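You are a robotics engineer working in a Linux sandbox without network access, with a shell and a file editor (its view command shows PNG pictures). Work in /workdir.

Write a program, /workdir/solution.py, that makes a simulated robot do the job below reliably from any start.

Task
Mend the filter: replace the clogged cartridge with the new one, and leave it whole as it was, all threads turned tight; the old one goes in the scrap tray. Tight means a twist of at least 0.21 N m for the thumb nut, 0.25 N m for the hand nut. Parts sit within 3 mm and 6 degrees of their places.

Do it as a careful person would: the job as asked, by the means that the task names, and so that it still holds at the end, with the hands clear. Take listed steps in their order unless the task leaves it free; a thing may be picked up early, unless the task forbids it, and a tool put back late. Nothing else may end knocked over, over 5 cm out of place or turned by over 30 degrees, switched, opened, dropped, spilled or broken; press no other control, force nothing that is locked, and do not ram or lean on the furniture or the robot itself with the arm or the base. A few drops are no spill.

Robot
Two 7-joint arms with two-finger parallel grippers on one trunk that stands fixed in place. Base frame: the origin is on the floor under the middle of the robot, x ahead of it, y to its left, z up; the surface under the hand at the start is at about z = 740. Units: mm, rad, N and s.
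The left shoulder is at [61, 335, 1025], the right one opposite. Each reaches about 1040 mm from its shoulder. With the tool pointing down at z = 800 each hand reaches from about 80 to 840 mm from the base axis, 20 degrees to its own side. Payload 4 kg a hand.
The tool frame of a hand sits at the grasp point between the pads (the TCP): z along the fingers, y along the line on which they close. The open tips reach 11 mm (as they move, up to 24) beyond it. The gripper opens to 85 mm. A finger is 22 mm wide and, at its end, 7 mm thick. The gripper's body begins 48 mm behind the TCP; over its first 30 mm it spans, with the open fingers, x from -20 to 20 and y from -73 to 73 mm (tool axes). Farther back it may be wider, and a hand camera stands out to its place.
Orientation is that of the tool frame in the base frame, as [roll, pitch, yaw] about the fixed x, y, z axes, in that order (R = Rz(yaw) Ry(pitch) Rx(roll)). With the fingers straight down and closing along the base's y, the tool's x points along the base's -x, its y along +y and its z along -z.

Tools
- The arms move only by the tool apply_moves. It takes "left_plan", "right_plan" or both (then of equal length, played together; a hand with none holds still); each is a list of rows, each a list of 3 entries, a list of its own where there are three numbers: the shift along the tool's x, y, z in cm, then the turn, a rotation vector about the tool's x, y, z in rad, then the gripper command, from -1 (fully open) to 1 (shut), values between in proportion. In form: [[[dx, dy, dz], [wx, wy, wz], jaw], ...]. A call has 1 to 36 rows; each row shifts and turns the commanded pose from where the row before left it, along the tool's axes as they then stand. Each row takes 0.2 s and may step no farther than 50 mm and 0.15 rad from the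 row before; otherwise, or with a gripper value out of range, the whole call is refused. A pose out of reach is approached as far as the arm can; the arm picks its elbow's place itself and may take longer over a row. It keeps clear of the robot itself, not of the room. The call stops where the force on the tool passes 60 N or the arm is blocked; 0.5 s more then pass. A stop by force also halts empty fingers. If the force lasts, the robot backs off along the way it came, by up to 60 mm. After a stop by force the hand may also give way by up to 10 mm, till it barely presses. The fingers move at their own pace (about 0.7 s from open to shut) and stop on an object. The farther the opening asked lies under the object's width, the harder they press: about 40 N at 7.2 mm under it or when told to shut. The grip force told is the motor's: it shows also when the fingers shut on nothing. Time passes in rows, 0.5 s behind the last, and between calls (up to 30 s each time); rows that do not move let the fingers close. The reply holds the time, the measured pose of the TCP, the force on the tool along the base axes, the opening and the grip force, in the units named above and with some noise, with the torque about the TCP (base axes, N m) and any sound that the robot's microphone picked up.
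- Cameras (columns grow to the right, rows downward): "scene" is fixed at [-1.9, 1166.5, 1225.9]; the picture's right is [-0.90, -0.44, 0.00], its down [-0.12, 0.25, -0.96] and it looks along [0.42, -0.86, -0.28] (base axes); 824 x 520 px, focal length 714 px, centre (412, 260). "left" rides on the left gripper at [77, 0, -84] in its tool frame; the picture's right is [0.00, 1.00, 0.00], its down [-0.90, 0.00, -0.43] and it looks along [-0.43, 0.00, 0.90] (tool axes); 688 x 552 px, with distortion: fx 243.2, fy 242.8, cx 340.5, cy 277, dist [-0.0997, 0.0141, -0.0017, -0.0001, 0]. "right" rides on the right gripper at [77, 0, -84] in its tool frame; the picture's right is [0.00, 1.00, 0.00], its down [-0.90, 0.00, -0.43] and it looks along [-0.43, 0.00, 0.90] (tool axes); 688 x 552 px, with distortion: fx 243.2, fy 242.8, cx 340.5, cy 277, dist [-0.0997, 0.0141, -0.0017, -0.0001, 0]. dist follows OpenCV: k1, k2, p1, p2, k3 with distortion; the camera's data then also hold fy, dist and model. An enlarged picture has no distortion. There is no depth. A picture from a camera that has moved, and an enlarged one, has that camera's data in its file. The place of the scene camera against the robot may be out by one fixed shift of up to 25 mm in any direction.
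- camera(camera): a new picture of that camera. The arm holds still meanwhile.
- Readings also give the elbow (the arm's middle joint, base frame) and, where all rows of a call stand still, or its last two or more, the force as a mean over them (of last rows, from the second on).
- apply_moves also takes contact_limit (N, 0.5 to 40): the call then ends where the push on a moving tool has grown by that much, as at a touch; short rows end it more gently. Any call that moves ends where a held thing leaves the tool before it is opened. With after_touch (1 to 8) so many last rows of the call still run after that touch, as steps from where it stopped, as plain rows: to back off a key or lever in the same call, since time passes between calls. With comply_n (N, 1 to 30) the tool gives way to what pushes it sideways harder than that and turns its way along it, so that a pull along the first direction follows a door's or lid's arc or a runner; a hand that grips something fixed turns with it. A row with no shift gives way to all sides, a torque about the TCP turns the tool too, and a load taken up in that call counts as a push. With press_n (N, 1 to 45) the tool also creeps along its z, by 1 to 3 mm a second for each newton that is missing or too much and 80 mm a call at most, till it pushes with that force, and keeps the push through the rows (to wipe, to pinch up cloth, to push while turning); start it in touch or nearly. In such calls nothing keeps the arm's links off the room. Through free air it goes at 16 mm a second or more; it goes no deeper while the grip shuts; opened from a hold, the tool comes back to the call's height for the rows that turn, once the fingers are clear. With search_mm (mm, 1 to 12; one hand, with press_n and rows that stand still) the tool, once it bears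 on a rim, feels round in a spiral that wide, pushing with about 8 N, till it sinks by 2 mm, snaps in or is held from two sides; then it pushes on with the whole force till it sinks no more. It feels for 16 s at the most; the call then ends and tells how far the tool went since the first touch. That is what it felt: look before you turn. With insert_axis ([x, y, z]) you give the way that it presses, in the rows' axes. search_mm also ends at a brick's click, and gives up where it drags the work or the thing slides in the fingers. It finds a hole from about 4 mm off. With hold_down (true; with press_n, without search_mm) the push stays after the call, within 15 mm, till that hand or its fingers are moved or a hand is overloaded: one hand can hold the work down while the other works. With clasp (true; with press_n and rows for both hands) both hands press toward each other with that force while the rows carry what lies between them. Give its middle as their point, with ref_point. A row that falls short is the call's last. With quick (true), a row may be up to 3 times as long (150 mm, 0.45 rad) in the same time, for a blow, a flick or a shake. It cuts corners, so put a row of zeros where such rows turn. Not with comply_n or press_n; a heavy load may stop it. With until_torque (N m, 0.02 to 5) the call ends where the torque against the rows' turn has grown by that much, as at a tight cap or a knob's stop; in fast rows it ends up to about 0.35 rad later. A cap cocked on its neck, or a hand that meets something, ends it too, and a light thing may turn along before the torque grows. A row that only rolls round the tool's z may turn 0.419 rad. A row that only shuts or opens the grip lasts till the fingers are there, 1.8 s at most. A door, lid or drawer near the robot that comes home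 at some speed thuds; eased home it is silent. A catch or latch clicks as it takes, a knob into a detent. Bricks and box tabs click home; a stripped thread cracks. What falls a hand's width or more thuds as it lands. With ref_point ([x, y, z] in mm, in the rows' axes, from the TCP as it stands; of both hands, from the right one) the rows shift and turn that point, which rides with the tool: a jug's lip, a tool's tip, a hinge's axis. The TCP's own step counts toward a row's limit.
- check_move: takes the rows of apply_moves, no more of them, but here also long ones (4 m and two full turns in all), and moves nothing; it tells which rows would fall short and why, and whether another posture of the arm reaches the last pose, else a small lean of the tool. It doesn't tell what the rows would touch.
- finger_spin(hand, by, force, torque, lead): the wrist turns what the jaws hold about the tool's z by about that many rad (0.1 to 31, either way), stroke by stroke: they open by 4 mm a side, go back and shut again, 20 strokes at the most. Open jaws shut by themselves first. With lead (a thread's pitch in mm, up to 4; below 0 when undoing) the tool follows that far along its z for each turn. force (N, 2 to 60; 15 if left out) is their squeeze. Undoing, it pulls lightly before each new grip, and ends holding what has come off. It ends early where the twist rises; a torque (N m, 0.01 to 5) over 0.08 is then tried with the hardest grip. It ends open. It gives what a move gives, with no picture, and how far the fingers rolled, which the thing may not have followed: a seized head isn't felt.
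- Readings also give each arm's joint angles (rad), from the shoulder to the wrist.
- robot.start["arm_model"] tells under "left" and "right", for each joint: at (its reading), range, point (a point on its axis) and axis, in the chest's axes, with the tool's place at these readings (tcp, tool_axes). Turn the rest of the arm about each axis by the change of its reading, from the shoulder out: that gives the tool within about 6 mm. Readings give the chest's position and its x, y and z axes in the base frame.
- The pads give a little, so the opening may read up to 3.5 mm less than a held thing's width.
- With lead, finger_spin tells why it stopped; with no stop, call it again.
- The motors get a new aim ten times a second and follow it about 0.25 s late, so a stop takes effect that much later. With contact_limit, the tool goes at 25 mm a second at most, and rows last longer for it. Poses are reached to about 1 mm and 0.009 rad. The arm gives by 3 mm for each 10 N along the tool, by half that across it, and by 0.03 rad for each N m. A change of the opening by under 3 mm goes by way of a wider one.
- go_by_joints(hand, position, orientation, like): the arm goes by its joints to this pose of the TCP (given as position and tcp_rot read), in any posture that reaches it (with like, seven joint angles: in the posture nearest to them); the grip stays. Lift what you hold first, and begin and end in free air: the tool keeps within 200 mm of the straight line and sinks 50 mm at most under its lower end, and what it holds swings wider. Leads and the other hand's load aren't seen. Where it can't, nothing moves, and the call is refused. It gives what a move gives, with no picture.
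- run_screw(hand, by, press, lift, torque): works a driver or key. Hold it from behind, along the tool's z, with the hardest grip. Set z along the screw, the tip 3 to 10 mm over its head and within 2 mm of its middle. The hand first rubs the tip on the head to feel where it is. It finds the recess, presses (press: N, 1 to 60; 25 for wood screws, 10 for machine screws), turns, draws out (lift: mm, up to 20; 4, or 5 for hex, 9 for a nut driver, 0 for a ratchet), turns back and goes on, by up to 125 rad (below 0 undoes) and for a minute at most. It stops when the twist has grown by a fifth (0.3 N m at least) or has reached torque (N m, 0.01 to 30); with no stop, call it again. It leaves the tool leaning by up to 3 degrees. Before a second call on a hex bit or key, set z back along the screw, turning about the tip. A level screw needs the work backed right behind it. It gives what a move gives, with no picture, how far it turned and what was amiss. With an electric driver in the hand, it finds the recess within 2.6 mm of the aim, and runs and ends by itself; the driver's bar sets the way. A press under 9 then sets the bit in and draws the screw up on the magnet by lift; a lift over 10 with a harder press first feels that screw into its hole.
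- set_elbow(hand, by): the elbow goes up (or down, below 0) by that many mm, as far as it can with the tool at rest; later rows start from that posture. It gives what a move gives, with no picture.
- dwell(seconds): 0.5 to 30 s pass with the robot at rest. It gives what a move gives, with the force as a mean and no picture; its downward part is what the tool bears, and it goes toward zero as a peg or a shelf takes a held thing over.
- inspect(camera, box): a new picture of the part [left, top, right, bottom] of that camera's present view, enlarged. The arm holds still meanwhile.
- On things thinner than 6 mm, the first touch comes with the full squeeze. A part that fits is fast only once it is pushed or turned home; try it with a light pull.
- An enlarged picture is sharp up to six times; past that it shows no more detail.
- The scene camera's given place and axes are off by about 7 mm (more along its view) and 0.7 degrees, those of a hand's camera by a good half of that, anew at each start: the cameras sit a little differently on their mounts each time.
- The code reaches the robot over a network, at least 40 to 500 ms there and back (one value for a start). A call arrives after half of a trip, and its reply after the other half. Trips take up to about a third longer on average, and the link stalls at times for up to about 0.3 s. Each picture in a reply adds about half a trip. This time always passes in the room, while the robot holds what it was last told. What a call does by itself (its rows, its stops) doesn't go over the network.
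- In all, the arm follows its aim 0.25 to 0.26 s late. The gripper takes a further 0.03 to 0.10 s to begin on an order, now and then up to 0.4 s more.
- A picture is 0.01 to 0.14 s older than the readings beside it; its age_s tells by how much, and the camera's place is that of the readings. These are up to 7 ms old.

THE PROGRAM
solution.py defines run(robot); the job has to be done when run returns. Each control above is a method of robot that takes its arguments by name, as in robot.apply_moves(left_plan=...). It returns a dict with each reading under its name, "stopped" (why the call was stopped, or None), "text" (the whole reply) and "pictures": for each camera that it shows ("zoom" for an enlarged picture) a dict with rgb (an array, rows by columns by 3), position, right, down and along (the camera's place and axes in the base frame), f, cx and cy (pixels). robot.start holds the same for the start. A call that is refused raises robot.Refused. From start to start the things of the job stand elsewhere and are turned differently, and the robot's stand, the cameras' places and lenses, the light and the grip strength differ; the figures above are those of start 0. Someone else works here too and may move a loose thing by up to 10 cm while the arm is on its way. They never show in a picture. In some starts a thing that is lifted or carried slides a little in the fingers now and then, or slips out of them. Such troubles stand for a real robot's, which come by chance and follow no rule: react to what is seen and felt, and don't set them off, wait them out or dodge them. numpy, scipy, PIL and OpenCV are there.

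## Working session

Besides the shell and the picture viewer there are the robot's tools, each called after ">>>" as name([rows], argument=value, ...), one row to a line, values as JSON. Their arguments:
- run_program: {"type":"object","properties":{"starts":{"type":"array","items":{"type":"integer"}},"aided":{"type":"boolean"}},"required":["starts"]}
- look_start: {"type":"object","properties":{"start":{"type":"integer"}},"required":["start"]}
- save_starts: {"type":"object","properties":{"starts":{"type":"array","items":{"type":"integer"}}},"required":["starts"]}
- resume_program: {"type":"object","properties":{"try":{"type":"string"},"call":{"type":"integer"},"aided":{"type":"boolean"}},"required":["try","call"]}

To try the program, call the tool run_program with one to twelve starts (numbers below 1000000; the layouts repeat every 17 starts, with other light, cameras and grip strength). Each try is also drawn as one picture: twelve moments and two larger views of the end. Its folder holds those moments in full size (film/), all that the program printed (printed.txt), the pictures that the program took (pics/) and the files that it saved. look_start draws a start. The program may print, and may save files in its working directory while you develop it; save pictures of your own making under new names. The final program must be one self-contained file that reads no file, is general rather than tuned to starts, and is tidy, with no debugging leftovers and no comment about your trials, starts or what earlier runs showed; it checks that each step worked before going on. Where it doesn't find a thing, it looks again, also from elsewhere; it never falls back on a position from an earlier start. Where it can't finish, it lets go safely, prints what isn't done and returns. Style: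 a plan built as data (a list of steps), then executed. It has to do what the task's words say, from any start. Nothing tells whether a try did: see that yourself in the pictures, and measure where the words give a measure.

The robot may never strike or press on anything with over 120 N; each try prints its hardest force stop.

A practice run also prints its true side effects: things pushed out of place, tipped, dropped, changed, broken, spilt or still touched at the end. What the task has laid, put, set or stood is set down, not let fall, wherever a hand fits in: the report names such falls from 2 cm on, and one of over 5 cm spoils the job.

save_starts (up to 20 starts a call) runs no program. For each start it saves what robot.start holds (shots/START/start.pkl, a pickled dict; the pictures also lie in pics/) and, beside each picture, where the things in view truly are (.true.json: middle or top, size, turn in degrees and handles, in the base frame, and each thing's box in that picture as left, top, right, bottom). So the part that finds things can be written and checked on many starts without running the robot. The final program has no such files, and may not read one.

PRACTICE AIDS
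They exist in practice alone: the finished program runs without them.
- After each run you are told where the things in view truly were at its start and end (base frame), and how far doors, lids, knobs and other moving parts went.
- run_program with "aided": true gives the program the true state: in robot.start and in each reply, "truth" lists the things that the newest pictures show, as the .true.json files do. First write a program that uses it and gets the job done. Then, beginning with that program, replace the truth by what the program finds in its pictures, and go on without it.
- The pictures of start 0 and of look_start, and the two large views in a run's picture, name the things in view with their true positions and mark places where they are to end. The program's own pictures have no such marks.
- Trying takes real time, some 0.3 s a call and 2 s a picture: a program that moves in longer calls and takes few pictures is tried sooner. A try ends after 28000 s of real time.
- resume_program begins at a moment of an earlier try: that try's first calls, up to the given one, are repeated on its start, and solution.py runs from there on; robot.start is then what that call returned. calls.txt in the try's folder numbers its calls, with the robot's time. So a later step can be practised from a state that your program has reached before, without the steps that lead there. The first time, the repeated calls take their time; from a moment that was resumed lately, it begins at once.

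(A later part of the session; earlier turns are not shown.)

```bash
cd /workdir && sed -n 1,420p src/30_job.py
```

```text
# ---------------------------------------------------------------- the job

class Job:
    """What the robot knows of the things, and the steps of the plan."""

    def __init__(self, robot):
        self.robot = robot
        self.hands = {side: Hand(robot, side) for side in ("left", "right")}
        self.hand = self.hands["left"]
        self.first = {hand: (View(robot.start["pictures"][side], hand.rot), hand.pos) for side, hand in self.hands.items()}
        self.mount = np.zeros(6)
        self.bare = None            # the table that was free at the start
        self.axis = None            # of the filter's rod
        self.inlet = 0.0            # the way from the rod to the cartridge that is changed
        self.tray = None
        self.fitted = [CARBON, OLD, BAR, THUMB_NUT, COVER, WASHER, HAND_NUT]
        self.raised = {HAND_NUT: 0.0, THUMB_NUT: 0.0}    # over their seats
        self.places = {}            # of the parts that stand on the table
        self.yaws = {}
        self.spots = {}             # kept free for parts to be put on
        self.lost = set()
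        self.scrapped = False

    # ------------------------------------------------------------ looking

    def look(self):
        side = self.hand.side
        return View(self.robot.camera(camera=side)["pictures"][side], self.hand.rot, self.mount, rows=FINGER_ROW)

    def look_closely(self, xy, z, radius):
        hand = self.hand
        lens, tcp = self.first[hand]
        ring = np.column_stack([xy + radius * unit(np.arange(8) * math.pi / 4).T, np.full(8, z)])
        ring = tcp + (ring - hand.pos) @ hand.rot @ lens.tool.T
        pixels = np.array(lens.project(ring[:, :2], ring[:, 2])[:2])
        size = np.array(lens.tones.shape[1::-1])
        half = np.minimum(np.maximum(np.ptp(pixels, axis=1) / 2, size / 12), size / 2 - 1)
        middle = np.clip((pixels.min(axis=1) + pixels.max(axis=1)) / 2, half, size - half - 1)
        box = [int(v) for v in (*(middle - half), *(middle + half))]
        view = View(self.robot.inspect(camera=hand.side, box=box)["pictures"]["zoom"], hand.rot, self.mount)
        view.table_tones = lens.table_tones
        return view

    def sight(self, part, xy, foot, yaw=0.0, reach=10.0):
        """The part's outline in a close look at where it is thought to be, or None."""
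        z = foot + part.height
        return locate(self.look_closely(xy, z, outline(part)[0].max() + reach + 6), part, xy, z, yaw, reach)

    def hover(self, xy, height=HIGH):
        """Bring the camera straight over a place, or as near to that as the arm gets."""
        xy = np.maximum(xy, [NEAREST, -np.inf])
        heading = self.hand.easy_heading(xy)
        self.travel(self.hand.reachable([*(xy + CAMERA_BEHIND * unit(heading)), height]), heading)

    def look_down_on(self, xy, height=HIGH):
        self.hover(xy, height)
        return self.look()

    def stands(self, xy):
        """Pictures of a place, then from places round it."""
        yield self.look_down_on(xy)
        for shift in ((0, 130), (0, -130), (-130, 0), (110, 0), (0, 300), (0, -300)):
            yield self.look_down_on(xy + shift, HIGH + 50)

    def pick_out(self, view, part, bare, near=None):
        """The part on the table in this picture, proved by its outline, or None."""
        score, yaws = loose_places(view, part, bare)
        score *= ~disc(self.axis, 85)
        if near is not None:
            score *= 0.5 + 0.5 * ramp(np.linalg.norm(MAP - near, axis=2), 300, 100)
        for cell in best_cells(score, MAP, 3, 25.0, 0.15):
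            fit = self.sight(part, MAP[cell], TABLE, yaws[cell])
            if fit:
                last = self.yaws.get(part, 0.0)
                fit.yaw = last + wrap(2 * (fit.yaw - last)) / 2
                self.places[part], self.yaws[part] = fit.xy, fit.yaw
                return fit
        return None

    def find(self, part):
        """Look for a part on the table. Gives its outline and a picture from straight over it."""
        near = self.places.get(part, self.axis)
        for view in self.stands(near):
            fit = self.pick_out(view, part, view.bare, near)
            if fit:
                return fit, (view if np.linalg.norm(fit.xy - view.place[:2]) < 50 else self.look_down_on(fit.xy))
        raise Lost(part, "does not stand on the table")

    def find_filter(self):
        """See where the filter stands now, by the topmost part on it."""
        top = self.fitted[-1]
        for view in self.stands(self.axis):
            middle = bowl_place(view, self.axis, 150.0)
            if top in (CARBON, OLD, NEW):
                if self.find_caps(view, middle):
                    return
                continue
            for guess in (self.axis, middle):
                fit = self.sight(top, guess, self.foot(top), self.bar_yaw(view, guess), reach=15.0)
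                if fit:
                    return self.follow(top, fit)
        raise Trouble("the filter is not to be seen")

    def bar_yaw(self, view, xy):
        yaws = colour_scores(view, BAR, patch(xy, 90.0, 1.5), self.foot(BAR) + BAR.height)[1]
        return yaws[len(yaws) // 2, len(yaws) // 2]

    def find_caps(self, view, middle):
        """Measure the open filter by its cartridges. The one that stays has the green cap."""
        ways = np.radians(np.arange(0, 360, 5))
        caps = [patch(middle + SPIGOT * unit(way), 10.0, 2.0) for way in ways]
        redness = np.array([view.sample(cap, self.foot(CARBON) + CARBON.height)[0][..., 1].mean() for cap in caps])
        greenest = np.argmin(redness)
        NOTE("caps", np.degrees(ways[greenest]), redness[greenest], redness[greenest - 36], middle - self.axis)
        carbon = self.sight(CARBON, middle + SPIGOT * unit(ways[greenest]), self.foot(CARBON))
        if not carbon or redness[greenest - len(ways) // 2] - redness[greenest] < 0.2:
            return False
        if self.fitted[-1] is not CARBON:
            fit = self.sight(self.fitted[-1], 2 * middle - carbon.xy, self.foot(CARBON), reach=14.0)
            if not fit:
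                return False
            other = fit.xy
        elif np.linalg.norm(carbon.xy - self.seat(CARBON)[0]) < 1.5:
            return True
        else:
            other = 2 * bowl_place(self.look_closely(middle, BOWL_TOP, 85.0), middle, 8.0) - carbon.xy
        self.axis, self.inlet = (carbon.xy + other) / 2, math.atan2(*(other - carbon.xy)[::-1])
        return True

    def follow(self, part, fit):
        """Take the filter's place from a part on it. One that is not threaded has some play."""
        shift = fit.xy - self.seat(part)[0]
        self.axis = self.axis + shift * (1.0 if part.lead or np.linalg.norm(shift) > 2.0 else 0.5)
        if part is BAR:
            self.inlet += wrap(2 * (fit.yaw - self.inlet)) / 2

    def find_tray(self):
        for view in self.stands(self.axis if self.tray is None else self.tray[0]):
            self.tray = tray_place(view)
            if self.tray:
                return self.tray
        raise Trouble("the scrap tray is not to be seen")

    # ------------------------------------------------------------ finding the way

    def travel(self, pos, heading, lean=0.0, hold=2):
        """Up, over everything, and down to a pose."""
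        hand = self.hand
        pos = np.array(pos, float)
        level = max(pos[2], CLEAR + hand.load.grip if hand.load else HIGH)
        if np.linalg.norm(pos[:2] - hand.aim[:2]) > 15 or math.hypot(heading - hand.heading, lean - hand.lean) > 0.1:
            if hand.aim[2] < level - 1:
                hand.go(hand.reachable([*hand.aim[:2], level], hand.heading, hand.lean))
            hand.go(hand.reachable([*pos[:2], level], heading, lean), heading, lean)
        hand.go(pos, heading, lean, hold=hold)

    def lean_for(self, xy, heading, heights):
        """The least lean with which the hand reaches all these heights over a place, or None."""
        for lean in sorted(np.linspace(-0.48, 0.48, 25), key=abs):
            if not any(self.hand.stretch(np.array([*xy, z]), heading, lean) for z in heights):
                return float(lean)
        return None

    def choose_pose(self, view, part, xy, liked, yaw=None):
        """The heading and lean that leave the hand most room round a part on the table."""
        blocked = (view.seen & ~view.bare).astype(np.float32)
        if COVER in self.places and part is not COVER:
            blocked[disc(self.places[COVER], COVER.radius + 5)] = 3.0
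        blocked = cv2.GaussianBlur(blocked, (0, 0), 2.0)
        easy = self.hand.easy_heading(xy)
        headings = easy + (np.linspace(-2.25, 2.25, 19) if yaw is None else wrap(yaw - easy + np.array([0, math.pi])))
        jaw = part.width / 2
        outposts = [(ahead, side * left, weight) for ahead in (-12, 12) for side in (-1, 1)
                    for left, weight in ((jaw + 12, 3.0), (jaw + 26, 2.0), (60, 1.0), (78, 1.0))]
        outposts += [(ahead, left, 0.7) for ahead in (-65, -90, -115) for left in (-25, 0, 25)]
        options = []
        for heading in headings[np.abs(headings - easy) < SWING]:
            tcp = xy - part.aside * unit(heading)
            lean = self.lean_for(tcp, heading, [TABLE + part.grip, TABLE + part.grip + HOVER])
            if lean is not None:
                cost = 40 * abs(lean) + (0.8 * abs(heading - liked) if yaw is None else 4.0 * abs(wrap(heading - yaw)))
                for ahead, left, weight in outposts:
                    cost += weight * map_values(blocked, tcp + ahead * unit(heading) + left * unit(heading + math.pi / 2))
                options.append((cost, float(heading), lean))
        if not options:
            raise Trouble(f"the {part.name} is out of reach")
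        return min(options)[1:]

    def choose_spot(self, part):
        """The free place on the table that is best for a part: room all round, well in reach, near the filter."""
        room = cv2.distanceTransform(self.bare.astype(np.uint8), cv2.DIST_L2, 5) * CELL
        score = ramp(room - part.radius, 0, 50 if part is COVER else 80)
        edge = np.argmax(self.bare, axis=0) * CELL + MAP[0, 0, 0]
        score = np.minimum(score, ramp(MAP[..., 0] - np.median(edge[self.bare.any(axis=0)]), -100, 170))
        for other, xy in [*self.spots.items(), *self.places.items()]:
            if other is not part:
                gap = np.linalg.norm(MAP - xy, axis=2) - other.radius - part.radius
                score = np.minimum(score, ramp(gap, 0, 100 if COVER in (part, other) else 75 if NEW in (part, other) else 55))
        reach = np.linalg.norm(MAP - self.hand.shoulder[:2], axis=2) - part.aside * np.array([[[1]], [[-1]]])
        score = np.minimum(score, np.minimum(ramp(reach[0], 255, 310), ramp(reach[1], 620, 570)))
        best = peak(score - np.linalg.norm(MAP - self.axis, axis=2) / 3000)
        if score[best] < 0.25:
            raise Trouble(f"there is no room on the table for the {part.name}")
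        self.spots[part] = MAP[best]

    # ------------------------------------------------------------ gripping and letting go

    @staticmethod
    def over(part, xy, z, heading):
        """Where the TCP has to be for the middle of the held part to be over a place."""
        return np.array([*(xy - part.aside * unit(heading)), z])

    def let_go(self, part, rise=HOVER):
        hand = self.hand
        hand.load = None
        hand.set_jaw(part.width + 14, 2)
        if not hand.to_height(hand.aim[2] + rise, step=20):
            raise Trouble(f"the hand did not come clear of the {part.name}")

    def grip(self, part, xy, foot, heading, lean=0.0, squeeze=85.0):
        """Take a last look at a part, lower the hand round it and shut the fingers."""
        hand = self.hand
        hand.jaw = jaw_for(part.width + 14)
        self.travel(self.over(part, xy, foot + part.grip + HOVER, heading), heading, lean)
        fit = self.sight(part, xy, foot, heading)
        if not fit:
            raise Trouble(f"the {part.name} is not where it was")
        if part is BAR:
            heading += wrap(2 * (fit.yaw - heading)) / 2
        height = foot + part.grip
        hand.go(self.over(part, fit.xy, height + max(part.height + 30 - part.grip, 0) + 8, heading), heading, hold=1)
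        hand.settle()
        hand.to_height(height, step=5, contact_limit=6)
        if hand.aim[2] > height + 2.0:
            hand.to_height(height + HOVER)
            raise Trouble(f"the fingers met something over the {part.name}")
        hand.settle(0.6)
        hand.set_jaw(part.width - squeeze, 2)
        if abs(hand.width - part.width) > 4.0:
            self.let_go(part)
            raise Trouble(f"the fingers did not close on the {part.name}")
        hand.load = part
        return fit

    def check_hold(self, part):
        """See that the part has not slid in the fingers."""
        hand = self.hand
        xy = hand.pos[:2] + part.aside * unit(hand.heading)
        fit = self.sight(part, xy, hand.pos[2] - part.grip, hand.heading, reach=6.0)
        NOTE("hold", part.name, fit and ((fit.xy - xy) @ turn([0, 0, hand.heading])[:2, :2]).round(2), fit and (round(fit.swell, 2), round(fit.share, 2)), hand.width)
        if not fit or np.linalg.norm(fit.xy - xy) > 2.8:
            raise Trouble(f"the {part.name} has slid in the fingers")

    def lower(self, lowest=TABLE + 10.0, force=4.0):
        """Lower the held part until it rests."""
        self.hand.to_height(lowest, step=5, contact_limit=force)
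        NOTE("lower", self.hand.load.name, round(self.hand.pos[2] - self.hand.load.grip, 1), self.hand.force, self.hand.stopped)

    def clear_spot(self, part, liked):
        """With the hand still empty, see that the part's spot is free. Gives the heading to put it down with."""
        for _ in range(5):
            if part not in self.spots:
                self.choose_spot(part)
            spot = self.spots[part]
            view = self.look_down_on(spot)
            under = disc(spot, part.radius + 25)
            if (view.seen & ~view.bare)[under].mean() < 0.03:
                return self.choose_pose(view, part, spot, liked)[0]
            NOTE("spot taken", part.name, spot)
            self.bare &= view.bare | ~under
            del self.spots[part]
        raise Trouble(f"there is no free spot for the {part.name}")

    def put_down(self, part, heading):
        """Stand the held part on its spot."""
        spot = self.spots[part]
        self.travel(self.over(part, spot, TABLE + part.grip + 18, heading), heading, self.hand.lean, hold=0)
        self.lower()
        self.places[part], self.yaws[part] = self.spots.pop(part), heading
        self.let_go(part)
        if not self.sight(part, spot, TABLE, heading):
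            raise Lost(part, "does not stand where it was put")

    def pick_up(self, part, liked):
        """Take a part from the table so that it hangs straight under an upright hand."""
        for _ in range(3):
            fit, view = self.find(part)
            heading, lean = self.choose_pose(view, part, fit.xy, liked, fit.yaw if part is BAR else None)
            if lean:
                self.clear_spot(part, heading)
            self.grip(part, fit.xy, TABLE, heading, lean)
            self.hand.go(self.hand.aim + [0, 0, 15], step=10)
            if not lean:
                del self.places[part]
                return
            self.put_down(part, self.hand.easy_heading(self.spots[part]))
        raise Trouble(f"the {part.name} could not be taken upright")

    # ------------------------------------------------------------ at the filter

    def foot(self, part):
        """The height of a part's foot while it is on the filter."""
        return TABLE + part.seat + self.raised.get(part, 0.0)

    def seat(self, part):
        """Where a part belongs in the filter, and the heading of a hand that misses the rod there."""
        easy = self.hand.easy_heading(self.axis)
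        aside = {OLD: SPIGOT, NEW: SPIGOT, CARBON: -SPIGOT, BAR: 0.0}.get(part)
        if aside is None:
            return self.axis, easy
        return self.axis + aside * unit(self.inlet), easy + wrap(2 * (self.inlet - easy)) / 2

    def draw_off(self, part):
        """Lift the held part straight up until it is clear of the rod."""
        hand = self.hand
        start = hand.aim[2]
        if not hand.to_height(start + 12, step=4, contact_limit=10) or hand.force[2] < -8.0:
            hand.to_height(start, step=4, contact_limit=20)
            self.let_go(part)
            raise Trouble(f"the {part.name} does not come off")
        self.fitted.remove(part)
        hand.go([*hand.aim[:2], CLEAR + part.grip], step=20)

    def slide_on(self, part, heading):
        """Lower the held part over the rod until it rests on its seat or on its thread."""
        hand = self.hand
        xy, foot = self.seat(part)[0], TABLE + part.seat + part.travel
        self.travel(self.over(part, xy, CLEAR + part.grip, heading), heading, hold=1)
        self.check_hold(part)
        if part in (COVER, NEW):
            hand.settle(1.5)
            hand.move(self.over(part, xy, foot + part.grip + (52 if part is COVER else 35), heading), step=20, hold=1)
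        hand.settle()
        self.lower(foot + part.grip - 10, 6.0)
        if hand.pos[2] > foot + part.grip + 3.0:
            hand.feel_in()
            NOTE("felt in", hand.pos[2] - foot - part.grip, hand.pos[:2] - xy, hand.force, hand.stopped)
        if abs(hand.pos[2] - foot - part.grip) > 4.0:
            raise Trouble(f"the {part.name} did not go on")
        self.fitted.append(part)
        self.raised[part] = part.travel

    def confirm(self, part):
        """See that a part sits in its place on the filter."""
        xy = self.seat(part)[0]
        fit = self.sight(part, xy, self.foot(part), self.inlet)
        if not fit or np.linalg.norm(fit.xy - xy) > 4.0:
            self.fitted.remove(part)
            raise Lost(part, "does not sit in its place")
        self.follow(part, fit)

    def still_threaded(self):
        """Pull lightly at the held nut; the hand goes back down if the thread holds."""
        hand = self.hand
        start = hand.aim[2]
        for lift in (PULL, 2 * PULL):
            hand.to_height(start + lift, hold=3)
            NOTE("pull", round(start, 1), lift, hand.force, hand.width)
            if hand.force[2] < -3.0:
                hand.to_height(start)
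                return True
        return False

    def stroke(self, part, heading, **options):
        """Turn the held nut to this heading and go with its travel. False where the turn was cut short."""
        hand = self.hand
        before = hand.heading
        whole = hand.move(hand.aim + [0, 0, part.lead * (heading - before) / math.tau], heading, **options)
        self.raised[part] += part.lead * (hand.heading - before) / math.tau
        NOTE("stroke", round(self.raised[part], 1), hand.pos - hand.aim, hand.force, hand.twist, round(hand.joints[6], 2), hand.stopped)
        return whole

    def wind_back(self, part, heading):
        """Open, turn back to this heading and shut again."""
        hand = self.hand
        hand.load = None
        hand.set_jaw(part.width + 10)
        hand.go([*self.axis, self.foot(part) + part.grip], heading, hold=1)
        hand.settle(0.8)
        hand.set_jaw(part.width - 5)
        hand.load = part
        hand.check_load()

    # ------------------------------------------------------------ the steps

    def survey(self):
        """Find the filter, the new cartridge, the tray and the free table; measure the camera's mount."""
        views = [view for view, _ in self.first.values()]
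        guesses = filter_places(views, views[0].bare | views[1].bare)
        side, other = ("right", "left") if guesses and guesses[0][1] < 0 else ("left", "right")
        hand = self.hand = self.hands[side]
        self.hands[other].stow()
        hand.go(hand.reachable([*hand.aim[:2], HIGH + 75]))
        hand.unwind()
        middle = guesses[0] if guesses else np.array([450.0, 0.0])
        outward = math.copysign(1.0, hand.shoulder[1])
        for shift in ((-40, 430), (0, 200), (0, -240), (0, 0)):
            xy = middle + np.multiply(shift, [1, outward])
            views.append(self.look_down_on(xy, HIGH + 50))
        self.bare = functools.reduce(np.logical_or, [view.bare for view in views])
        for guess in filter_places(views, self.bare):
            if self.measure_rod(guess):
                break
        else:
            raise Trouble("the filter is not to be seen")
        self.inlet = self.bar_yaw(self.look_down_on(self.axis), self.axis)
        for view in views[2:]:
            self.tray = self.tray or tray_place(view)
        scores = [loose_places(view, NEW, self.bare)[0] for view in views]
        total = np.sum(np.maximum(scores, 0), axis=0) * ~disc(self.axis, 110)
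        self.places[NEW] = MAP[peak(total)]
        self.bare |= disc(self.find(NEW)[0].xy, 45.0)
        for part in (COVER, BAR, HAND_NUT, THUMB_NUT, WASHER):
            self.choose_spot(part)
        NOTE("survey", self.axis, math.degrees(self.inlet), self.tray, self.places.values(), [(p.name, xy) for p, xy in self.spots.items()])

    def measure_rod(self, guess):
        """See the hand nut from several sides: that gives the rod's place and the camera's mount."""
```

```bash
cd /workdir && sed -n 420,800p src/30_job.py
```

```text
        """See the hand nut from several sides: that gives the rod's place and the camera's mount."""
        hand = self.hand
        foot = TABLE + HAND_NUT.seat
        top = foot + HAND_NUT.height
        self.look_down_on(guess)
        fit = self.sight(HAND_NUT, guess, foot, reach=25.0)
        if not fit:
            return False
        sightings = []
        for swing, behind, rise in ((0, 77, 120), (0, 0, 65), (-1.9, 0, 65), (-1.9, 60, 65), (1.9, 0, 110), (1.9, 0, 65)):
            heading = hand.easy_heading(fit.xy) + swing
            hand.go(hand.reachable([*(fit.xy + behind * unit(heading)), top + rise]), heading, hold=2)
            view = self.look_closely(fit.xy, top, 42.0)
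            seen = locate(view, HAND_NUT, fit.xy, top, reach=18.0)
            if seen:
                sightings.append((view, seen.points))
        if len(sightings) < 5:
            return False
        mount, axis, scatter = calibrate(sightings, top, HAND_NUT.face, fit.xy)
        NOTE("calibrated", mount.round(4), axis.round(2), round(scatter, 2), len(sightings))
        if scatter < 0.4:
            self.mount, self.axis = mount, axis
        return scatter < 0.4

    def unscrew(self, part):
        if part not in self.fitted:
            return
        hand = self.hand
        down = self.clear_spot(part, hand.easy_heading(self.axis) + SWING)
        self.find_filter()
        easy = hand.easy_heading(self.axis)
        self.follow(part, self.grip(part, self.axis, self.foot(part), easy - SWING))
        for _ in range(12):
            self.stroke(part, easy + SWING)
            if self.raised[part] > part.travel - 0.5 * part.lead and not self.still_threaded():
                hand.set_jaw(0.0)
                self.draw_off(part)
                return self.put_down(part, down)
            self.raised[part] = min(self.raised[part], part.travel)
            self.wind_back(part, easy - SWING)
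        self.let_go(part)
        raise Trouble(f"the {part.name} does not come off")

    def take_off(self, part):
        if part not in self.fitted:
            return
        down = self.clear_spot(part, self.seat(part)[1])
        self.find_filter()
        xy, heading = self.seat(part)
        self.follow(part, self.grip(part, xy, self.foot(part), heading if part is BAR else down))
        self.draw_off(part)
        self.put_down(part, down)

    def scrap(self, part):
        if self.scrapped:
            return
        hand = self.hand
        middle, yaw = self.find_tray()
        heading = hand.easy_heading(middle)
        sides = turn([0.0, 0.0, yaw])[:2, :2]
        heights = [TRAY_FLOOR + part.grip, TRAY_FLOOR + part.grip + 55]
        for inward in np.linspace(0, 60, 7):
            xy = middle + sides @ np.clip(inward * unit(heading) @ sides, [-36, -22], [36, 22])
            lean = self.lean_for(xy, heading, heights)
            if lean == 0:
                break
        if lean is None:
            raise Trouble("the scrap tray is out of reach")
        NOTE("tray", middle, xy, lean)
        if part in self.fitted:
            self.find_filter()
            self.grip(part, self.seat(part)[0], self.foot(part), self.seat(part)[1])
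            self.draw_off(part)
        else:
            self.pick_up(part, heading)
        heading = heading if lean else hand.heading
        self.travel([*(xy - 35 * math.sin(lean) * unit(heading)), heights[1]], heading, lean, hold=0)
        self.lower()
        self.let_go(part, 50.0)
        if np.linalg.norm(self.find_tray()[0] - middle) > 15.0:
            raise Lost(part, "may have missed the tray")
        self.scrapped = True

    def put_on(self, part):
        if part in self.fitted:
            return
        hand = self.hand
        if part in (BAR, NEW):
            self.find_filter()
        heading = self.seat(part)[1]
        self.pick_up(part, heading)
        self.slide_on(part, heading if part in (BAR, NEW) else hand.heading)
        self.let_go(part)
        self.confirm(part)

    def screw_on(self, part):
        hand = self.hand
        easy = hand.easy_heading(self.axis)
        if part in self.fitted:
            self.grip(part, self.axis, self.foot(part), easy + SWING, squeeze=5.0)
        else:
            self.pick_up(part, easy + 1.5)
            self.slide_on(part, hand.heading)
            hand.set_jaw(part.width - 5)
            hand.go(hand.aim, easy + SWING)
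        hand.to_height(hand.aim[2] - 1.5)
        caught = False
        for count in range(14):
            if not self.stroke(part, easy - SWING, until_torque=0.12) and self.raised[part] < 1.5 * part.lead:
                break
            caught = caught or self.still_threaded()
            if not caught:
                self.raised[part] = part.travel
                if count == 3:
                    self.draw_off(part)
                    self.lost.add(part)
                    raise Trouble(f"the {part.name} does not catch its thread")
                hand.to_height(self.foot(part) + part.grip, step=3, contact_limit=5)
            self.raised[part] = max(self.raised[part], 0.0)
            self.wind_back(part, easy + SWING)
            if not caught:
                hand.to_height(hand.aim[2] - 1.5)
        self.raised[part] = 0.0
        self.wind_back(part, easy)
        tight = any(hand.tighten(part) for _ in range(3))
        self.let_go(part)
        self.confirm(part)
        if not tight:
            raise Trouble(f"the {part.name} is not tight")

    def stand_back(self):
        self.rise()
        self.look()

    # ------------------------------------------------------------ when a step fails

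    def rise(self):
        """Bring the empty hand up, with the elbow upright."""
        hand = self.hand
        hand.go(hand.reachable([*hand.aim[:2], max(hand.aim[2], HIGH)], hand.heading, hand.lean))
        hand.aim = hand.reachable(hand.aim)
        hand.unwind()

    def free_hand(self):
        """Let go of a part on the filter; stand any other on the table."""
        hand, part = self.hand, self.hand.load
        if part in self.fitted:
            self.let_go(part)
        elif part:
            self.lost.add(part)
            hand.to_height(max(hand.aim[2], CLEAR + part.grip), step=20)
            if part not in self.spots:
                self.choose_spot(part)
            self.put_down(part, hand.heading)
        else:
            hand.set_jaw(hand.width + 14)

    def relief(self):
        """How high things stand at each cell of the map, and which cells belong to the table."""
        table = np.cumsum(self.bare, axis=0) > 0
        unknown, layers = table & ~self.bare & ~slab(self.axis, self.inlet, (240, 190)), []
        if self.tray:
            unknown &= ~slab(*self.tray, np.add(TRAY_SIZE[:2], 30))
            layers += [(slab(*self.tray, np.add(TRAY_SIZE[:2], margin)), z)
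                       for margin, z in ((6, TABLE + TRAY_SIZE[2]), (-16, TRAY_FLOOR))]
        height = np.where(binary_opening(unknown, np.ones((13, 13))), LEAFLET_TOP, TABLE)
        layers += [(slab(self.axis, self.inlet, (156, 156)), PLATE_TOP), (slab(self.axis, self.inlet, (206, 16)), TABLE + 24),
                   (disc(self.axis, BOWL_RADIUS), BOWL_TOP), (disc(self.axis, COVER.radius), TABLE + COVER.seat),
                   (disc(self.seat(NEW)[0], 7), BOWL_TOP + 4), (disc(self.axis, 5), ROD_TOP)]
        for where, z in layers:
            height[where] = z
        things = [(part, self.seat(part)[0], self.inlet, self.foot(part)) for part in self.fitted]
        for part, xy, yaw, foot in things + [(part, xy, self.yaws[part], TABLE) for part, xy in self.places.items()]:
            body = slab(xy, yaw, (2 * BAR.radius, BAR.width)) if part is BAR else disc(xy, part.width / 2)
            height = np.maximum(height, body * (foot + part.height))
            if part is COVER:
                height = np.maximum(height, disc(xy, part.radius) * (foot + part.height - part.piece))
        return height.astype(np.float32), table & (height < LEAFLET_TOP)

    def track_down(self, part, near):
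        """Search the table and the filter for a part. Gives its piece's middle and axes, and the way to its top."""
        views, best = [], (0.0,)
        for places in (near + TRIANGLE, self.axis + 2.2 * TRIANGLE, self.axis - 2.2 * TRIANGLE):
            views += [self.look_down_on(xy, HIGH + 50) for xy in places]
            self.bare |= functools.reduce(np.logical_or, [view.bare for view in views])
            for guess in fallen_places(views, part, *self.relief()):
                zooms = []
                for shift in TRIANGLE:
                    self.hover(guess[:2] + shift, max(HIGH, guess[2] + 200))
                    zooms.append(self.look_closely(guess[:2], guess[2], part.radius + part.height / 2 + 20))
                score, middle, axes = fit_pose(zooms, part, guess)
                NOTE("   fitted", part.name, guess, round(score, 2), middle, axes[:, 2])
                if score > best[0]:
                    best = score, middle, axes, top_end(zooms, part, middle, axes)
                if score > 0.7:
                    break
            if best[0] > 0.5:
                return best[1:]
        raise Trouble(f"the {part.name} is not to be seen")

    def plan_regrip(self, part, middle, axes, up):
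        """How to take a fallen part and set it on its spot as near to upright as may be: two poses, and its top's way."""
        hand, spot, relief = self.hand, self.spots[part], self.relief()[0]
        reliefs = np.dstack([cv2.dilate(relief, np.ones((size, size))) for size in (1, 3, 9)])
        skin = hand_skin(part.width + 10)
        piece = corners(part) @ axes.T
        lengthwise = axes[:, 0] if part is BAR else up

        def cost(tcp, heading, lean, gap, swing=0.0):
            points = tcp + skin @ tool_axes(heading, lean).T
            touches, tight, near = (points[:, 2:] - map_values(reliefs, points[:, :2])).min(axis=0) < gap
            if touches or any(hand.stretch(tcp + [0, 0, rise], heading, lean) for rise in (0, 100)):
                return math.inf
            return lean ** 2 + 0.3 * abs(abs(heading - hand.easy_heading(tcp)) - swing) + 8 * tight + near

        def all_round(xy):
            return hand.easy_heading(xy) + np.linspace(-2.25, 2.25, 13)

        headings = all_round(middle)
        if abs(lengthwise[2]) < 0.99:
            headings = hand.within_range(middle, math.atan2(lengthwise[1], lengthwise[0]) + np.array([0.0, math.pi]))
            headings = headings[np.abs(headings - hand.easy_heading(middle)) < SWING]
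        slides = np.unique(np.array([-1, -0.5, 0, 0.5, 1]) * max(np.abs(piece @ lengthwise).max() - 15.0, 0.0))
        options = []
        pad = [(across, 0.0, depth) for across in (-7.0, 0.0, 7.0) for depth in (6.0, 12.0, 16.0, 19.0)]
        for heading, lean, slide, point in itertools.product(headings, np.radians(range(-60, 50, 5)), slides, pad):
            tool = tool_axes(heading, lean)
            tcp = middle + slide * lengthwise - tool @ point
            held = (middle - tcp) @ tool
            over_body = (skin - held) @ (up @ tool) + part.piece / 2
            if held[2] + (piece @ tool[:, 2]).min() < -24 or (part is COVER and over_body.min() < 1.0):
                continue
            grip_cost = cost(tcp, heading, lean, 0.5) + np.abs(point).sum() / 20 + abs(slide) / 60
            for pitch in (0.0,) if part is BAR else (0.0, math.pi / 2, -math.pi / 2):
                end_lean = lean + wrap(math.atan2(up[:2] @ unit(heading), up[2]) - pitch)
                rest = part.radius if pitch else part.height - part.piece / 2
                if grip_cost < math.inf and rest + ((skin - held) @ tool_axes(0.0, end_lean)[2]).min() > -2.0:
                    options.append((grip_cost + end_lean ** 2 + 5 * abs(pitch), (tcp, heading, lean), held, end_lean, rest, pitch))
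        for _, grip, held, lean, rest, pitch in sorted(options, key=lambda option: option[0]):
            ends = [([*spot, TABLE + rest] - tool_axes(heading, lean) @ held, heading, lean) for heading in all_round(spot)]
            costs = [cost(*end, -2.5, abs(pitch)) for end in ends]
            if min(costs) < math.inf:
                end = ends[np.argmin(costs)]
                return grip, end, np.array([*(math.sin(pitch) * unit(end[1])), math.cos(pitch)])
        raise Trouble(f"the hand cannot get at the {part.name}")

    def regrip(self, part, grip, end):
        """Take a fallen part in one pose of the hand and set it down in another."""
        hand = self.hand
        hand.jaw = jaw_for(part.width + 10)
        self.travel(grip[0] + [0, 0, 100], *grip[1:])
        hand.settle(1.0)
        hand.to_height(grip[0][2] + 30, step=5, contact_limit=8)
        hand.settle()
        hand.to_height(grip[0][2], step=5, contact_limit=6)
        NOTE("   at part", hand.pos - grip[0], hand.stopped)
        if hand.aim[2] > grip[0][2] + 4.0:
            raise Trouble(f"the fingers met something over the {part.name}")
        hand.set_jaw(0.0, 2)
        NOTE("   shut", hand.width)
        if abs(hand.width - part.width) > 4.0:
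            raise Trouble(f"the fingers did not close on the {part.name}")
        if not hand.to_height(hand.aim[2] + 15, step=4, contact_limit=12):
            raise Trouble(f"the {part.name} is caught")
        hand.load = part
        self.travel(end[0] + [0, 0, 100], *end[1:], hold=0)
        hand.to_height(end[0][2] + 15, step=20)
        self.lower()
        NOTE("   set down", hand.pos - end[0])
        self.let_go(part)

    def right_way_up(self, part, xy):
        return True

    def retrieve(self, part):
        """Find a part that got away. Unless it fell where it belongs, stand it on a free place."""
        if part in self.fitted:
            self.fitted.remove(part)
        near, expected = self.places.pop(part, self.hand.aim[:2]), np.zeros(3)
        with contextlib.suppress(Trouble):
            self.find_filter()
        for _ in range(6):
            middle, axes, up = self.track_down(part, near)
            near, foot = middle[:2], middle[2] + part.piece / 2 - part.height
            standing = abs(up[2]) > 0.96
            up = np.array([0.0, 0.0, 1.0]) if standing and foot > TABLE - 8 else -up if up @ expected < -0.7 else up
            NOTE("   found", part.name, middle, up)
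            if part is OLD and self.tray and map_values(slab(*self.tray, TRAY_SIZE[:2]), near):
                self.scrapped = True
                break
            self.raised[part] = float(np.clip(foot - TABLE - part.seat, 0.0, part.travel))
            if standing and abs(foot - self.foot(part)) < 3.0 and np.linalg.norm(near - self.seat(part)[0]) < 4.0:
                if part is not BAR or abs(axes[:2, 0] @ unit(self.inlet)) > 0.997:
                    self.fitted.append(part)
                    break
            if standing and abs(foot - TABLE) < 3.5 and self.relief()[0][disc(near, part.radius + 30)].max() <= TABLE:
                if self.right_way_up(part, near):
                    self.places[part], self.yaws[part] = near, math.atan2(axes[1, 0], axes[0, 0])
                    self.spots.pop(part, None)
                    break
                up = -up
            self.clear_spot(part, self.hand.heading)
            grip, end, expected = self.plan_regrip(part, middle, axes, up)
            NOTE("   regrip", grip[0], np.degrees(grip[1:]), end[0], np.degrees(end[1:]), expected)
            self.regrip(part, grip, end)
            near = self.spots[part]
            self.rise()
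        else:
            raise Trouble(f"the {part.name} could not be stood up")
        self.lost.remove(part)

    def recover(self):
        """After a step has failed: empty the hand, and see where things are."""
        self.free_hand()
        self.rise()
        for stray in list(self.lost):
            self.retrieve(stray)
        if self.axis is not None:
            self.find_filter()

    def give_up(self):
        """Set down what the hand holds, and bring it clear."""
        for action in (self.free_hand, self.free_hand, self.rise):
            try:
                action()
            except (Trouble, self.robot.Refused) as trouble:
                print(f"leaving off: {trouble}")

    def attempt(self, action, part):
        """Do a step, picking up after what goes wrong. False where it could not be done."""
        for count in range(ATTEMPTS):
            NOTE("STEP", action, part and part.name)
            try:
                if count:
                    self.recover()
                elif self.axis is not None:
                    self.rise()
                getattr(self, action)(*([part] if part else []))
                return True
            except (Trouble, self.robot.Refused) as trouble:
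                NOTE("TROUBLE", trouble)
                print(f"{action}: {trouble}")
                if isinstance(trouble, Lost):
                    self.lost.add(trouble.part)
        return False


PLAN = [
    ("survey", None),
    ("unscrew", HAND_NUT),
    ("take_off", WASHER),
    ("take_off", COVER),
    ("unscrew", THUMB_NUT),
    ("take_off", BAR),
    ("scrap", OLD),
    ("put_on", NEW),
    ("put_on", BAR),
    ("screw_on", THUMB_NUT),
    ("put_on", COVER),
    ("put_on", WASHER),
    ("screw_on", HAND_NUT),
    ("stand_back", None),
]


def run(robot):
    job = Job(robot)
    for index, (action, part) in enumerate(PLAN):
        if not job.attempt(action, part):
            job.give_up()
            print("Not done:", "; ".join(f"{step} {thing.name}" if thing else step for step, thing in PLAN[index:]))
            return
```

```bash
cd /workdir && cat dev/harness.py dev/drops.py dev/x1.py dev/pf.py dev/load.py ev.py show.py; cat /tmp/x.py; ls runs
```

```text
import pickle, time, traceback
np.set_printoptions(suppress=True, linewidth=200, precision=2)
_LOG = open("log.txt", "w")
_FINE = open("fine.txt", "w")
_S = dict(t=0.0, n=0, truth={}, job=None, recs=[])
def NOTE(*a): print(f"[{_S['t']:.0f}/{_S['n']}]", *[x[:75] if isinstance(x, str) and x.startswith("stopped in") else x for x in a], file=_LOG, flush=True)
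class _Spy:
    def __init__(s, robot):
        s.r = robot; s.start = robot.start; s.Refused = robot.Refused; s.see(robot.start)
    def see(s, r):
        job = _S["job"]; h = job and job.hand
        for t in r.get("truth", []) or []:
            n = t["name"]
            if "centre" not in t: continue
            c = np.array(t["centre"]); old = _S["truth"].get(n)
            if h and h.load and h.load.name == n:
                rel = (c - h.pos); rel[:2] = rel[:2] @ turn([0, 0, h.heading])[:2, :2]
                NOTE("   T held", n, rel.round(1), "tilt", t["tilt"], "foot", round(t["foot_top_z"][0] - h.pos[2] + h.load.grip, 1))
            elif old is None or np.abs(c - old[0]).max() > 1.5 or abs(t["tilt"] - old[1]) > 1 or (n == "filter head" and abs(t["yaw"] - old[2]) > 1):
                NOTE("   T", n, t["centre"], "yaw", t["yaw"], "tilt", t["tilt"])
            _S["truth"][n] = (c, t["tilt"], t["yaw"])
    def __getattr__(s, name):
        def call(**k):
            r = getattr(s.r, name)(**k); _S["n"] += 1; _S["t"] = r.get("clock", _S["t"])
            if r.get("stopped") and "contact_limit" not in k and "until_torque" not in k: NOTE("   stopped:", r["stopped"])
            if "left_elbow" in r and r["left_elbow"][2] < _S.get("elbow", 1250) - 10: _S["elbow"] = r["left_elbow"][2]; NOTE("   low elbow", r["left_elbow"])
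            txt = r.get("text", ""); h = _S["job"] and _S["job"].hand
            if h and h.load and "left_position" in r:
                print(f"[{_S['t']:.1f}/{_S['n']}]", h.load.name, r["left_position"], "foot", round(r["left_position"][2] - h.load.grip - 740), r["left_gripper_width"], r["left_grip_force"], r["left_wrist_force"], (r["stopped"] or "")[:60], file=_FINE, flush=True)
            for w in ("sound", "thud", "crack", "click"):
                if w in txt: NOTE("   heard:", txt[txt.index(w):txt.index(w) + 40].replace("\n", " | ")); break
            if r.get("pictures"):
                s.see(r); h = _S["job"].hand
                _S["recs"].append(dict(n=_S["n"], rot=h.rot.copy(), pos=h.pos.copy(), mount=_S["job"].mount.copy(), load=h.load and h.load.name, truth=r.get("truth")))
            return r
        return call
_init = Job.__init__
def _init2(s, robot):
    _init(s, robot); _S["job"] = s
Job.__init__ = _init2
_locate = locate
def locate(view, part, xy, z, yaw=0.0, reach=12.0):
    f = _locate(view, part, xy, z, yaw, reach); t = _S["truth"].get(part.name)
    _S["recs"][-1].update(part=part.name, xy=np.array(xy), z=z, yaw=yaw, reach=reach)
    NOTE("   see", part.name, "NONE" if not f else f"{f.xy.round(1)} moved {(f.xy - xy).round(1)} err {t and (f.xy - t[0][:2]).round(1)} swell {f.swell:.2f} share {f.share:.2f}")
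    return f
def _truth(part):
    t = _S["truth"].get(part.name); return t and (t[0] + [0, 0, 54.5 * (part is COVER) * (t[1] < 10)], t[1])
_track = Job.track_down
def _track2(s, part, near):
    n0 = _S["n"]
    try: r = _track(s, part, near)
    except Trouble:
        t = _truth(part); NOTE("MISSED", part.name, t); n1 = _S["n"]
        if t[0][2] > 700:
            for d in TRIANGLE:
                s.hover(t[0][:2] + d, max(HIGH, t[0][2] + 200)); s.look_closely(t[0][:2], t[0][2], part.radius + part.height / 2 + 20)
        _S["tracks"].append((part.name, n0, n1, t, None, s.relief(), _S["n"])); raise
    t = _truth(part); NOTE("TRACKED", part.name, r[0], "up", r[2], "err", r[0] - t[0], "tilt", t[1], "from axis", round(np.linalg.norm(t[0][:2] - s.axis)))
    _S["tracks"].append((part.name, n0, _S["n"], t, r, s.relief(), _S["n"]))
    return r
Job.track_down = _track2
_S["tracks"] = []
_run = run
def run(robot):
    try: _run(_Spy(robot))
    except Exception:
        NOTE(traceback.format_exc()); print(traceback.format_exc()[-400:])
    finally:
        NOTE("END"); pickle.dump(_S["recs"], open("recs.pkl", "wb")); pickle.dump(_S["tracks"], open("tracks.pkl", "wb"))

# practice drops: the fingers open once, somewhere on the way of a carried part
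_rng = np.random.default_rng()
_D = dict(armed=None, left=0.0)
_play = Hand.play
def _play2(s, rows, **options):
    job = _S["job"]
    if _D["armed"] and s.load is _D["armed"] and s.load not in job.fitted and not options:
        for k, row in enumerate(rows):
            _D["left"] -= 10 * np.linalg.norm(row[0])
            if _D["left"] < 0:
                _D["armed"] = None; NOTE("DROP", s.load.name, "row", k, "of", len(rows), "from", s.pos)
                rows = rows + s.still(max(0, k + 3 - len(rows)))
                _play(s, [[r[0], r[1], jaw_for(s.load.width + 20) if i >= k else r[2]] for i, r in enumerate(rows)])
                s.play(s.still(3)); s.stopped = "dropped"; return
    _play(s, rows, **options)
Hand.play = _play2
def arm(part, low, high): _D["armed"], _D["left"] = part, _rng.uniform(low, high)
def _way2(s, part, xy):
    if part in (HAND_NUT, THUMB_NUT, WASHER):
        h = s.hand; e = h.easy_heading(xy); h.jaw = -1.0
        for back, up in ((77, 100), (0, 75)):
            s.travel(h.reachable([*(xy + back * unit(e)), TABLE + part.height + up]), e); s.look_closely(xy, TABLE + part.height, part.face + 16)
            _S["recs"][-1].update(face=part.name, xy=xy, tilt=_truth(part)[1])
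    return _truth(part)[1] < 90 or part is BAR
Job.right_way_up = _way2

def drop_test(job, part, low, high, action):
    """carry, drop, recover"""
    arm(part, low, high)
    try:
        job.rise(); action()
        NOTE("NODROP", part.name); job.free_hand()
    except Lost as t:
        job.lost.add(t.part)
    except (Trouble, job.robot.Refused) as t:
        NOTE("TROUBLE before drop", t)
    _D["armed"] = None
    for k in range(3):
        try:
            job.recover(); NOTE("RECOVERED", part.name, "try", k, _truth(part)); return True
        except (Trouble, job.robot.Refused) as t:
            NOTE("TROUBLE", t)
            if "not to be seen" in str(t) and part in job.lost: break
    NOTE("FAILED", part.name, _truth(part)); job.lost.clear(); job.give_up(); return False
def carry(job, part):
    def go():
        job.pick_up(part, job.hand.easy_heading(job.axis))
        job.travel(job.over(part, job.axis, CLEAR + part.grip, job.hand.heading), job.hand.heading)
    return go
exec(open('dev/load.py').read())
import time
PARTS={p.name:p for p in (HAND_NUT,WASHER,COVER,THUMB_NUT,BAR,OLD,NEW)}
def mk(r,run):
    v=View(loadpic(r['file']),r['rot'],r['mount'],rows=None if 'zoom' in r['file'] else 290)
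    if 'zoom' in r['file']: v.table_tones=View(loadpic(f'runs/{run}/pics/000_left.png')).table_tones
    return v
def draw(views,part,m,a,size=260):
    out=[]
    for v in views:
        im=v.picture['rgb'].copy(); e,_=silhouettes(v,part,m[None],a[None])
        for p in e[0]: cv2.circle(im,(int(round(p.real)),int(round(p.imag))),2,(255,0,255),-1)
        out.append(cv2.resize(im,(size,size*4//5),interpolation=cv2.INTER_AREA))
    return np.hstack(out)
def tracks(run):
    """yields (part, truth, wide views, zoom triples, relief)"""
    R=recs(run)
    for name,n0,n1,t,res,rel,n2 in pickle.load(open(f'runs/{run}/tracks.pkl','rb')):
        ns=[n for n in R if n0<n<=n2]
        wide=[n for n in ns if 'zoom' not in R[n]['file']]; zs=[n for n in ns if 'zoom' in R[n]['file']]
        yield dict(run=run,part=PARTS[name],t=t,wide=wide,zooms=[zs[i:i+3] for i in range(0,len(zs),3)],rel=rel,R=R,res=res)
def aim_of(vs):
    """the point that three zooms are centred on"""
    A=np.zeros((3,3));b=np.zeros(3)
    for v in vs:
        p=v.picture;h,w=p['rgb'].shape[:2]
        d=v.axes@np.array([(w/2-p['cx'])/p['f'],(h/2-p['cy'])/p.get('fy',p['f']),1]);d/=np.linalg.norm(d);P=np.eye(3)-np.outer(d,d);A+=P;b+=P@v.place
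    return np.linalg.solve(A,b)
import sys,glob;sys.path.insert(0,'dev')
from v0 import *
for f in sorted(glob.glob('src/*.py')): exec(compile(open(f).read(),f,'exec'))
import sys,glob,re
pat=sys.argv[2] if len(sys.argv)>2 else r'TROUBLE|LOST|heard|felt in|low elbow|spot taken|stopped:|Error'
for f in sorted(glob.glob(f'runs/{sys.argv[1]}*/log.txt')):
    out=[l.rstrip()[:int(sys.argv[3]) if len(sys.argv)>3 else 150] for l in open(f) if re.search(pat,l) and 'tighten' not in l.split()[1:2] or ('tighten' in pat and 'tighten' in l)]
    print('==',f.split('/')[1]); print('\n'.join(out)) if out else 0
import sys;sys.path.insert(0,'dev')
from v0 import *
from mont import mont
import os
if os.path.exists('/tmp/m.png'): os.remove('/tmp/m.png')
fs=[]
for a in sys.argv[3:]:
    run,ns=a.split(':');R=recs(run)
    fs+=[R[int(n)]['file'] for n in ns.split(',')]
mont(fs,'/tmp/m.png',int(sys.argv[1]),float(sys.argv[2]))
def _run(robot):
    job = Job(robot); job.attempt("survey", None)
    for k in range(2):
        if not drop_test(job, NEW, 150, 300, carry(job, NEW)): break
    if drop_test(job, HAND_NUT, 40, 200, lambda: job.unscrew(HAND_NUT)) and HAND_NUT in job.places:
        drop_test(job, HAND_NUT, 150, 330, carry(job, HAND_NUT))
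002_start10
003_start0
004_start0
004_start1
004_start2
004_start3
005_start0
006_start0
007_start0
008_start0
009_start0
009_start10
009_start11
009_start12
009_start14
009_start2
009_start4
009_start5
009_start7
009_start9
010_start2
010_start4
011_start2
012_start2
013_start0
013_start1
013_start11
013_start14
013_start15
013_start2
013_start3
013_start5
013_start7
013_start9
014_start0
014_start15
014_start5
015_start1
015_start5
016_start17
016_start18
016_start2
016_start20
016_start22
016_start23
016_start25
016_start27
016_start30
016_start33
016_start4
016_start7
017_start18
017_start2
017_start20
017_start23
017_start27
017_start30
017_start33
017_start4
017_start40
017_start41
017_start42
017_start43
018_start0
019_start0
019_start1
019_start11
019_start3
019_start5
019_start9
```

```bash
cd /workdir && for r in 010 013 016 017; do python3 ev.py $r 'TROUBLE|heard' 130; done | grep -v '^==.*$' -B1 | grep -v '^--' | head -120
```

```text
== 010_start2
[215/101]    heard: 01], [0.0001, 1.0, -0.0001], [-0.0001, 0.0001, 1.0]] | heard: thud
[215/101] TROUBLE the hand nut slipped out of the fingers
[217/103]    heard:  [[1.0, 0.0, 0.0], [0.0, 1.0, 0.0], [0.0, 0.0, 1.0]] | heard: thud
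[222/106] TROUBLE the hand nut is not where it was
[241/120] TROUBLE the fingers did not close on the hand nut
== 010_start4
[233/138] TROUBLE the filter cover slipped out of the fingers
[628/388] TROUBLE the thumb nut slipped out of the fingers
[629/390] TROUBLE the hand did not get to [ 447.  554. 1045.]: stopped in row 1 (left hand): the held thing left the tool; the com
[708/442] TROUBLE the thumb nut slipped out of the fingers
== 013_start0
[413/232] TROUBLE the hand did not get to [ 459.  -49. 1045.]: out of reach
[420/239] TROUBLE the hand did not get to [ 459.  -49. 1045.]: out of reach
[425/246] TROUBLE the hand did not get to [ 459.  -49. 1045.]: out of reach
== 013_start1
[196/100] TROUBLE the hand nut does not come off
[317/159] TROUBLE the hand nut does not come off
[449/223] TROUBLE the hand nut does not come off
== 013_start11
[189/104] TROUBLE the hand nut does not come off
[306/167]    heard: thud
[307/168] TROUBLE the hand did not get to [397.  90. 929.]: out of reach
== 013_start14
[1036/613] TROUBLE the sealing washer did not go on
== 013_start15
[176/94] TROUBLE the hand nut does not come off
[250/130]    heard: thud
[268/138] TROUBLE the hand nut slipped out of the fingers
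== 013_start2
[438/217] TROUBLE the thumb nut does not come off
[703/351] TROUBLE the new cartridge slipped out of the fingers
[755/401] TROUBLE the new cartridge is not to be seen
[805/450] TROUBLE the new cartridge is not to be seen
== 013_start3
[409/204] TROUBLE the thumb nut does not come off
[541/267] TROUBLE the hand did not get to [453. -18. 784.]: stopped in row 5 (left hand): the force on the tool passed its limit a
== 013_start5
[199/97] TROUBLE the hand nut does not come off
[330/162] TROUBLE the hand nut does not come off
[453/220] TROUBLE the hand nut does not come off
== 013_start7
[193/91] TROUBLE the hand nut does not come off
[329/159] TROUBLE the hand nut slipped out of the fingers
[369/184]    heard: thud | stopped in row 14 (left hand): the
[369/184] TROUBLE the sealing washer slipped out of the fingers
[552/278] TROUBLE the thumb nut does not come off
[675/335] TROUBLE the thumb nut does not come off
[805/398] TROUBLE the thumb nut does not come off
== 013_start9
[414/205] TROUBLE the hand did not get to [333. -48. 784.]: stopped in row 5 (left hand): the force on the tool passed its limit a
== 016_start17
[728/337] TROUBLE the filter is not to be seen
[969/496] TROUBLE the fingers did not close on the thumb nut
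== 016_start18
[693/285] TROUBLE the filter is not to be seen
[850/394] TROUBLE the filter is not to be seen
[934/454] TROUBLE the filter is not to be seen
[1002/501] TROUBLE the new cartridge has slid in the fingers
== 016_start2
[790/386] TROUBLE the clamp bar has slid in the fingers
[940/505] TROUBLE the filter is not to be seen
[1020/566] TROUBLE the clamp bar has slid in the fingers
== 016_start20
[812/362] TROUBLE the filter is not to be seen
[871/401] TROUBLE the filter is not to be seen
[968/472] TROUBLE the filter is not to be seen
== 016_start23
[832/448] TROUBLE the filter is not to be seen
[880/487] TROUBLE the filter is not to be seen
[925/526] TROUBLE the filter is not to be seen
== 016_start25
[915/491] TROUBLE the fingers did not close on the filter cover
== 016_start27
[692/306] TROUBLE the filter is not to be seen
[738/345] TROUBLE the filter is not to be seen
[787/384] TROUBLE the filter is not to be seen
== 016_start30
[585/286] TROUBLE the filter is not to be seen
[623/325] TROUBLE the filter is not to be seen
[657/364] TROUBLE the filter is not to be seen
== 016_start33
[750/332] TROUBLE the filter is not to be seen
[801/371] TROUBLE the filter is not to be seen
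[852/410] TROUBLE the filter is not to be seen
== 016_start4
[585/289] TROUBLE the filter is not to be seen
[629/328] TROUBLE the filter is not to be seen
[669/367] TROUBLE the filter is not to be seen
== 016_start7
[646/282] TROUBLE the filter is not to be seen
[784/390] TROUBLE the filter is not to be seen
== 017_start2
[1020/459] TROUBLE the filter cover slipped out of the fingers
[1102/520]    heard: thud | stopped in row 8 (left hand): the h
[1102/520] TROUBLE the filter cover slipped out of the fingers
== 017_start4
[272/120] TROUBLE the sealing washer slipped out of the fingers
[317/162]    heard: thud
[317/162] TROUBLE the sealing washer slipped out of the fingers
[689/374]    heard: thud | stopped in row 8 (left hand): the h
[689/374] TROUBLE the new cartridge slipped out of the fingers
[728/416] TROUBLE the hand did not get to [  39.  321. 1095.]: out of reach
[730/418] TROUBLE it found no way there; nothing moved
[732/420] TROUBLE it found no way there; nothing moved
[759/448] TROUBLE the hand did not get to [  39.  321. 1095.]: out of reach
[783/476] TROUBLE the hand did not get to [  39.  321. 1095.]: out of reach
== 017_start42
[978/510] TROUBLE the hand did not come clear of the sealing washer
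```

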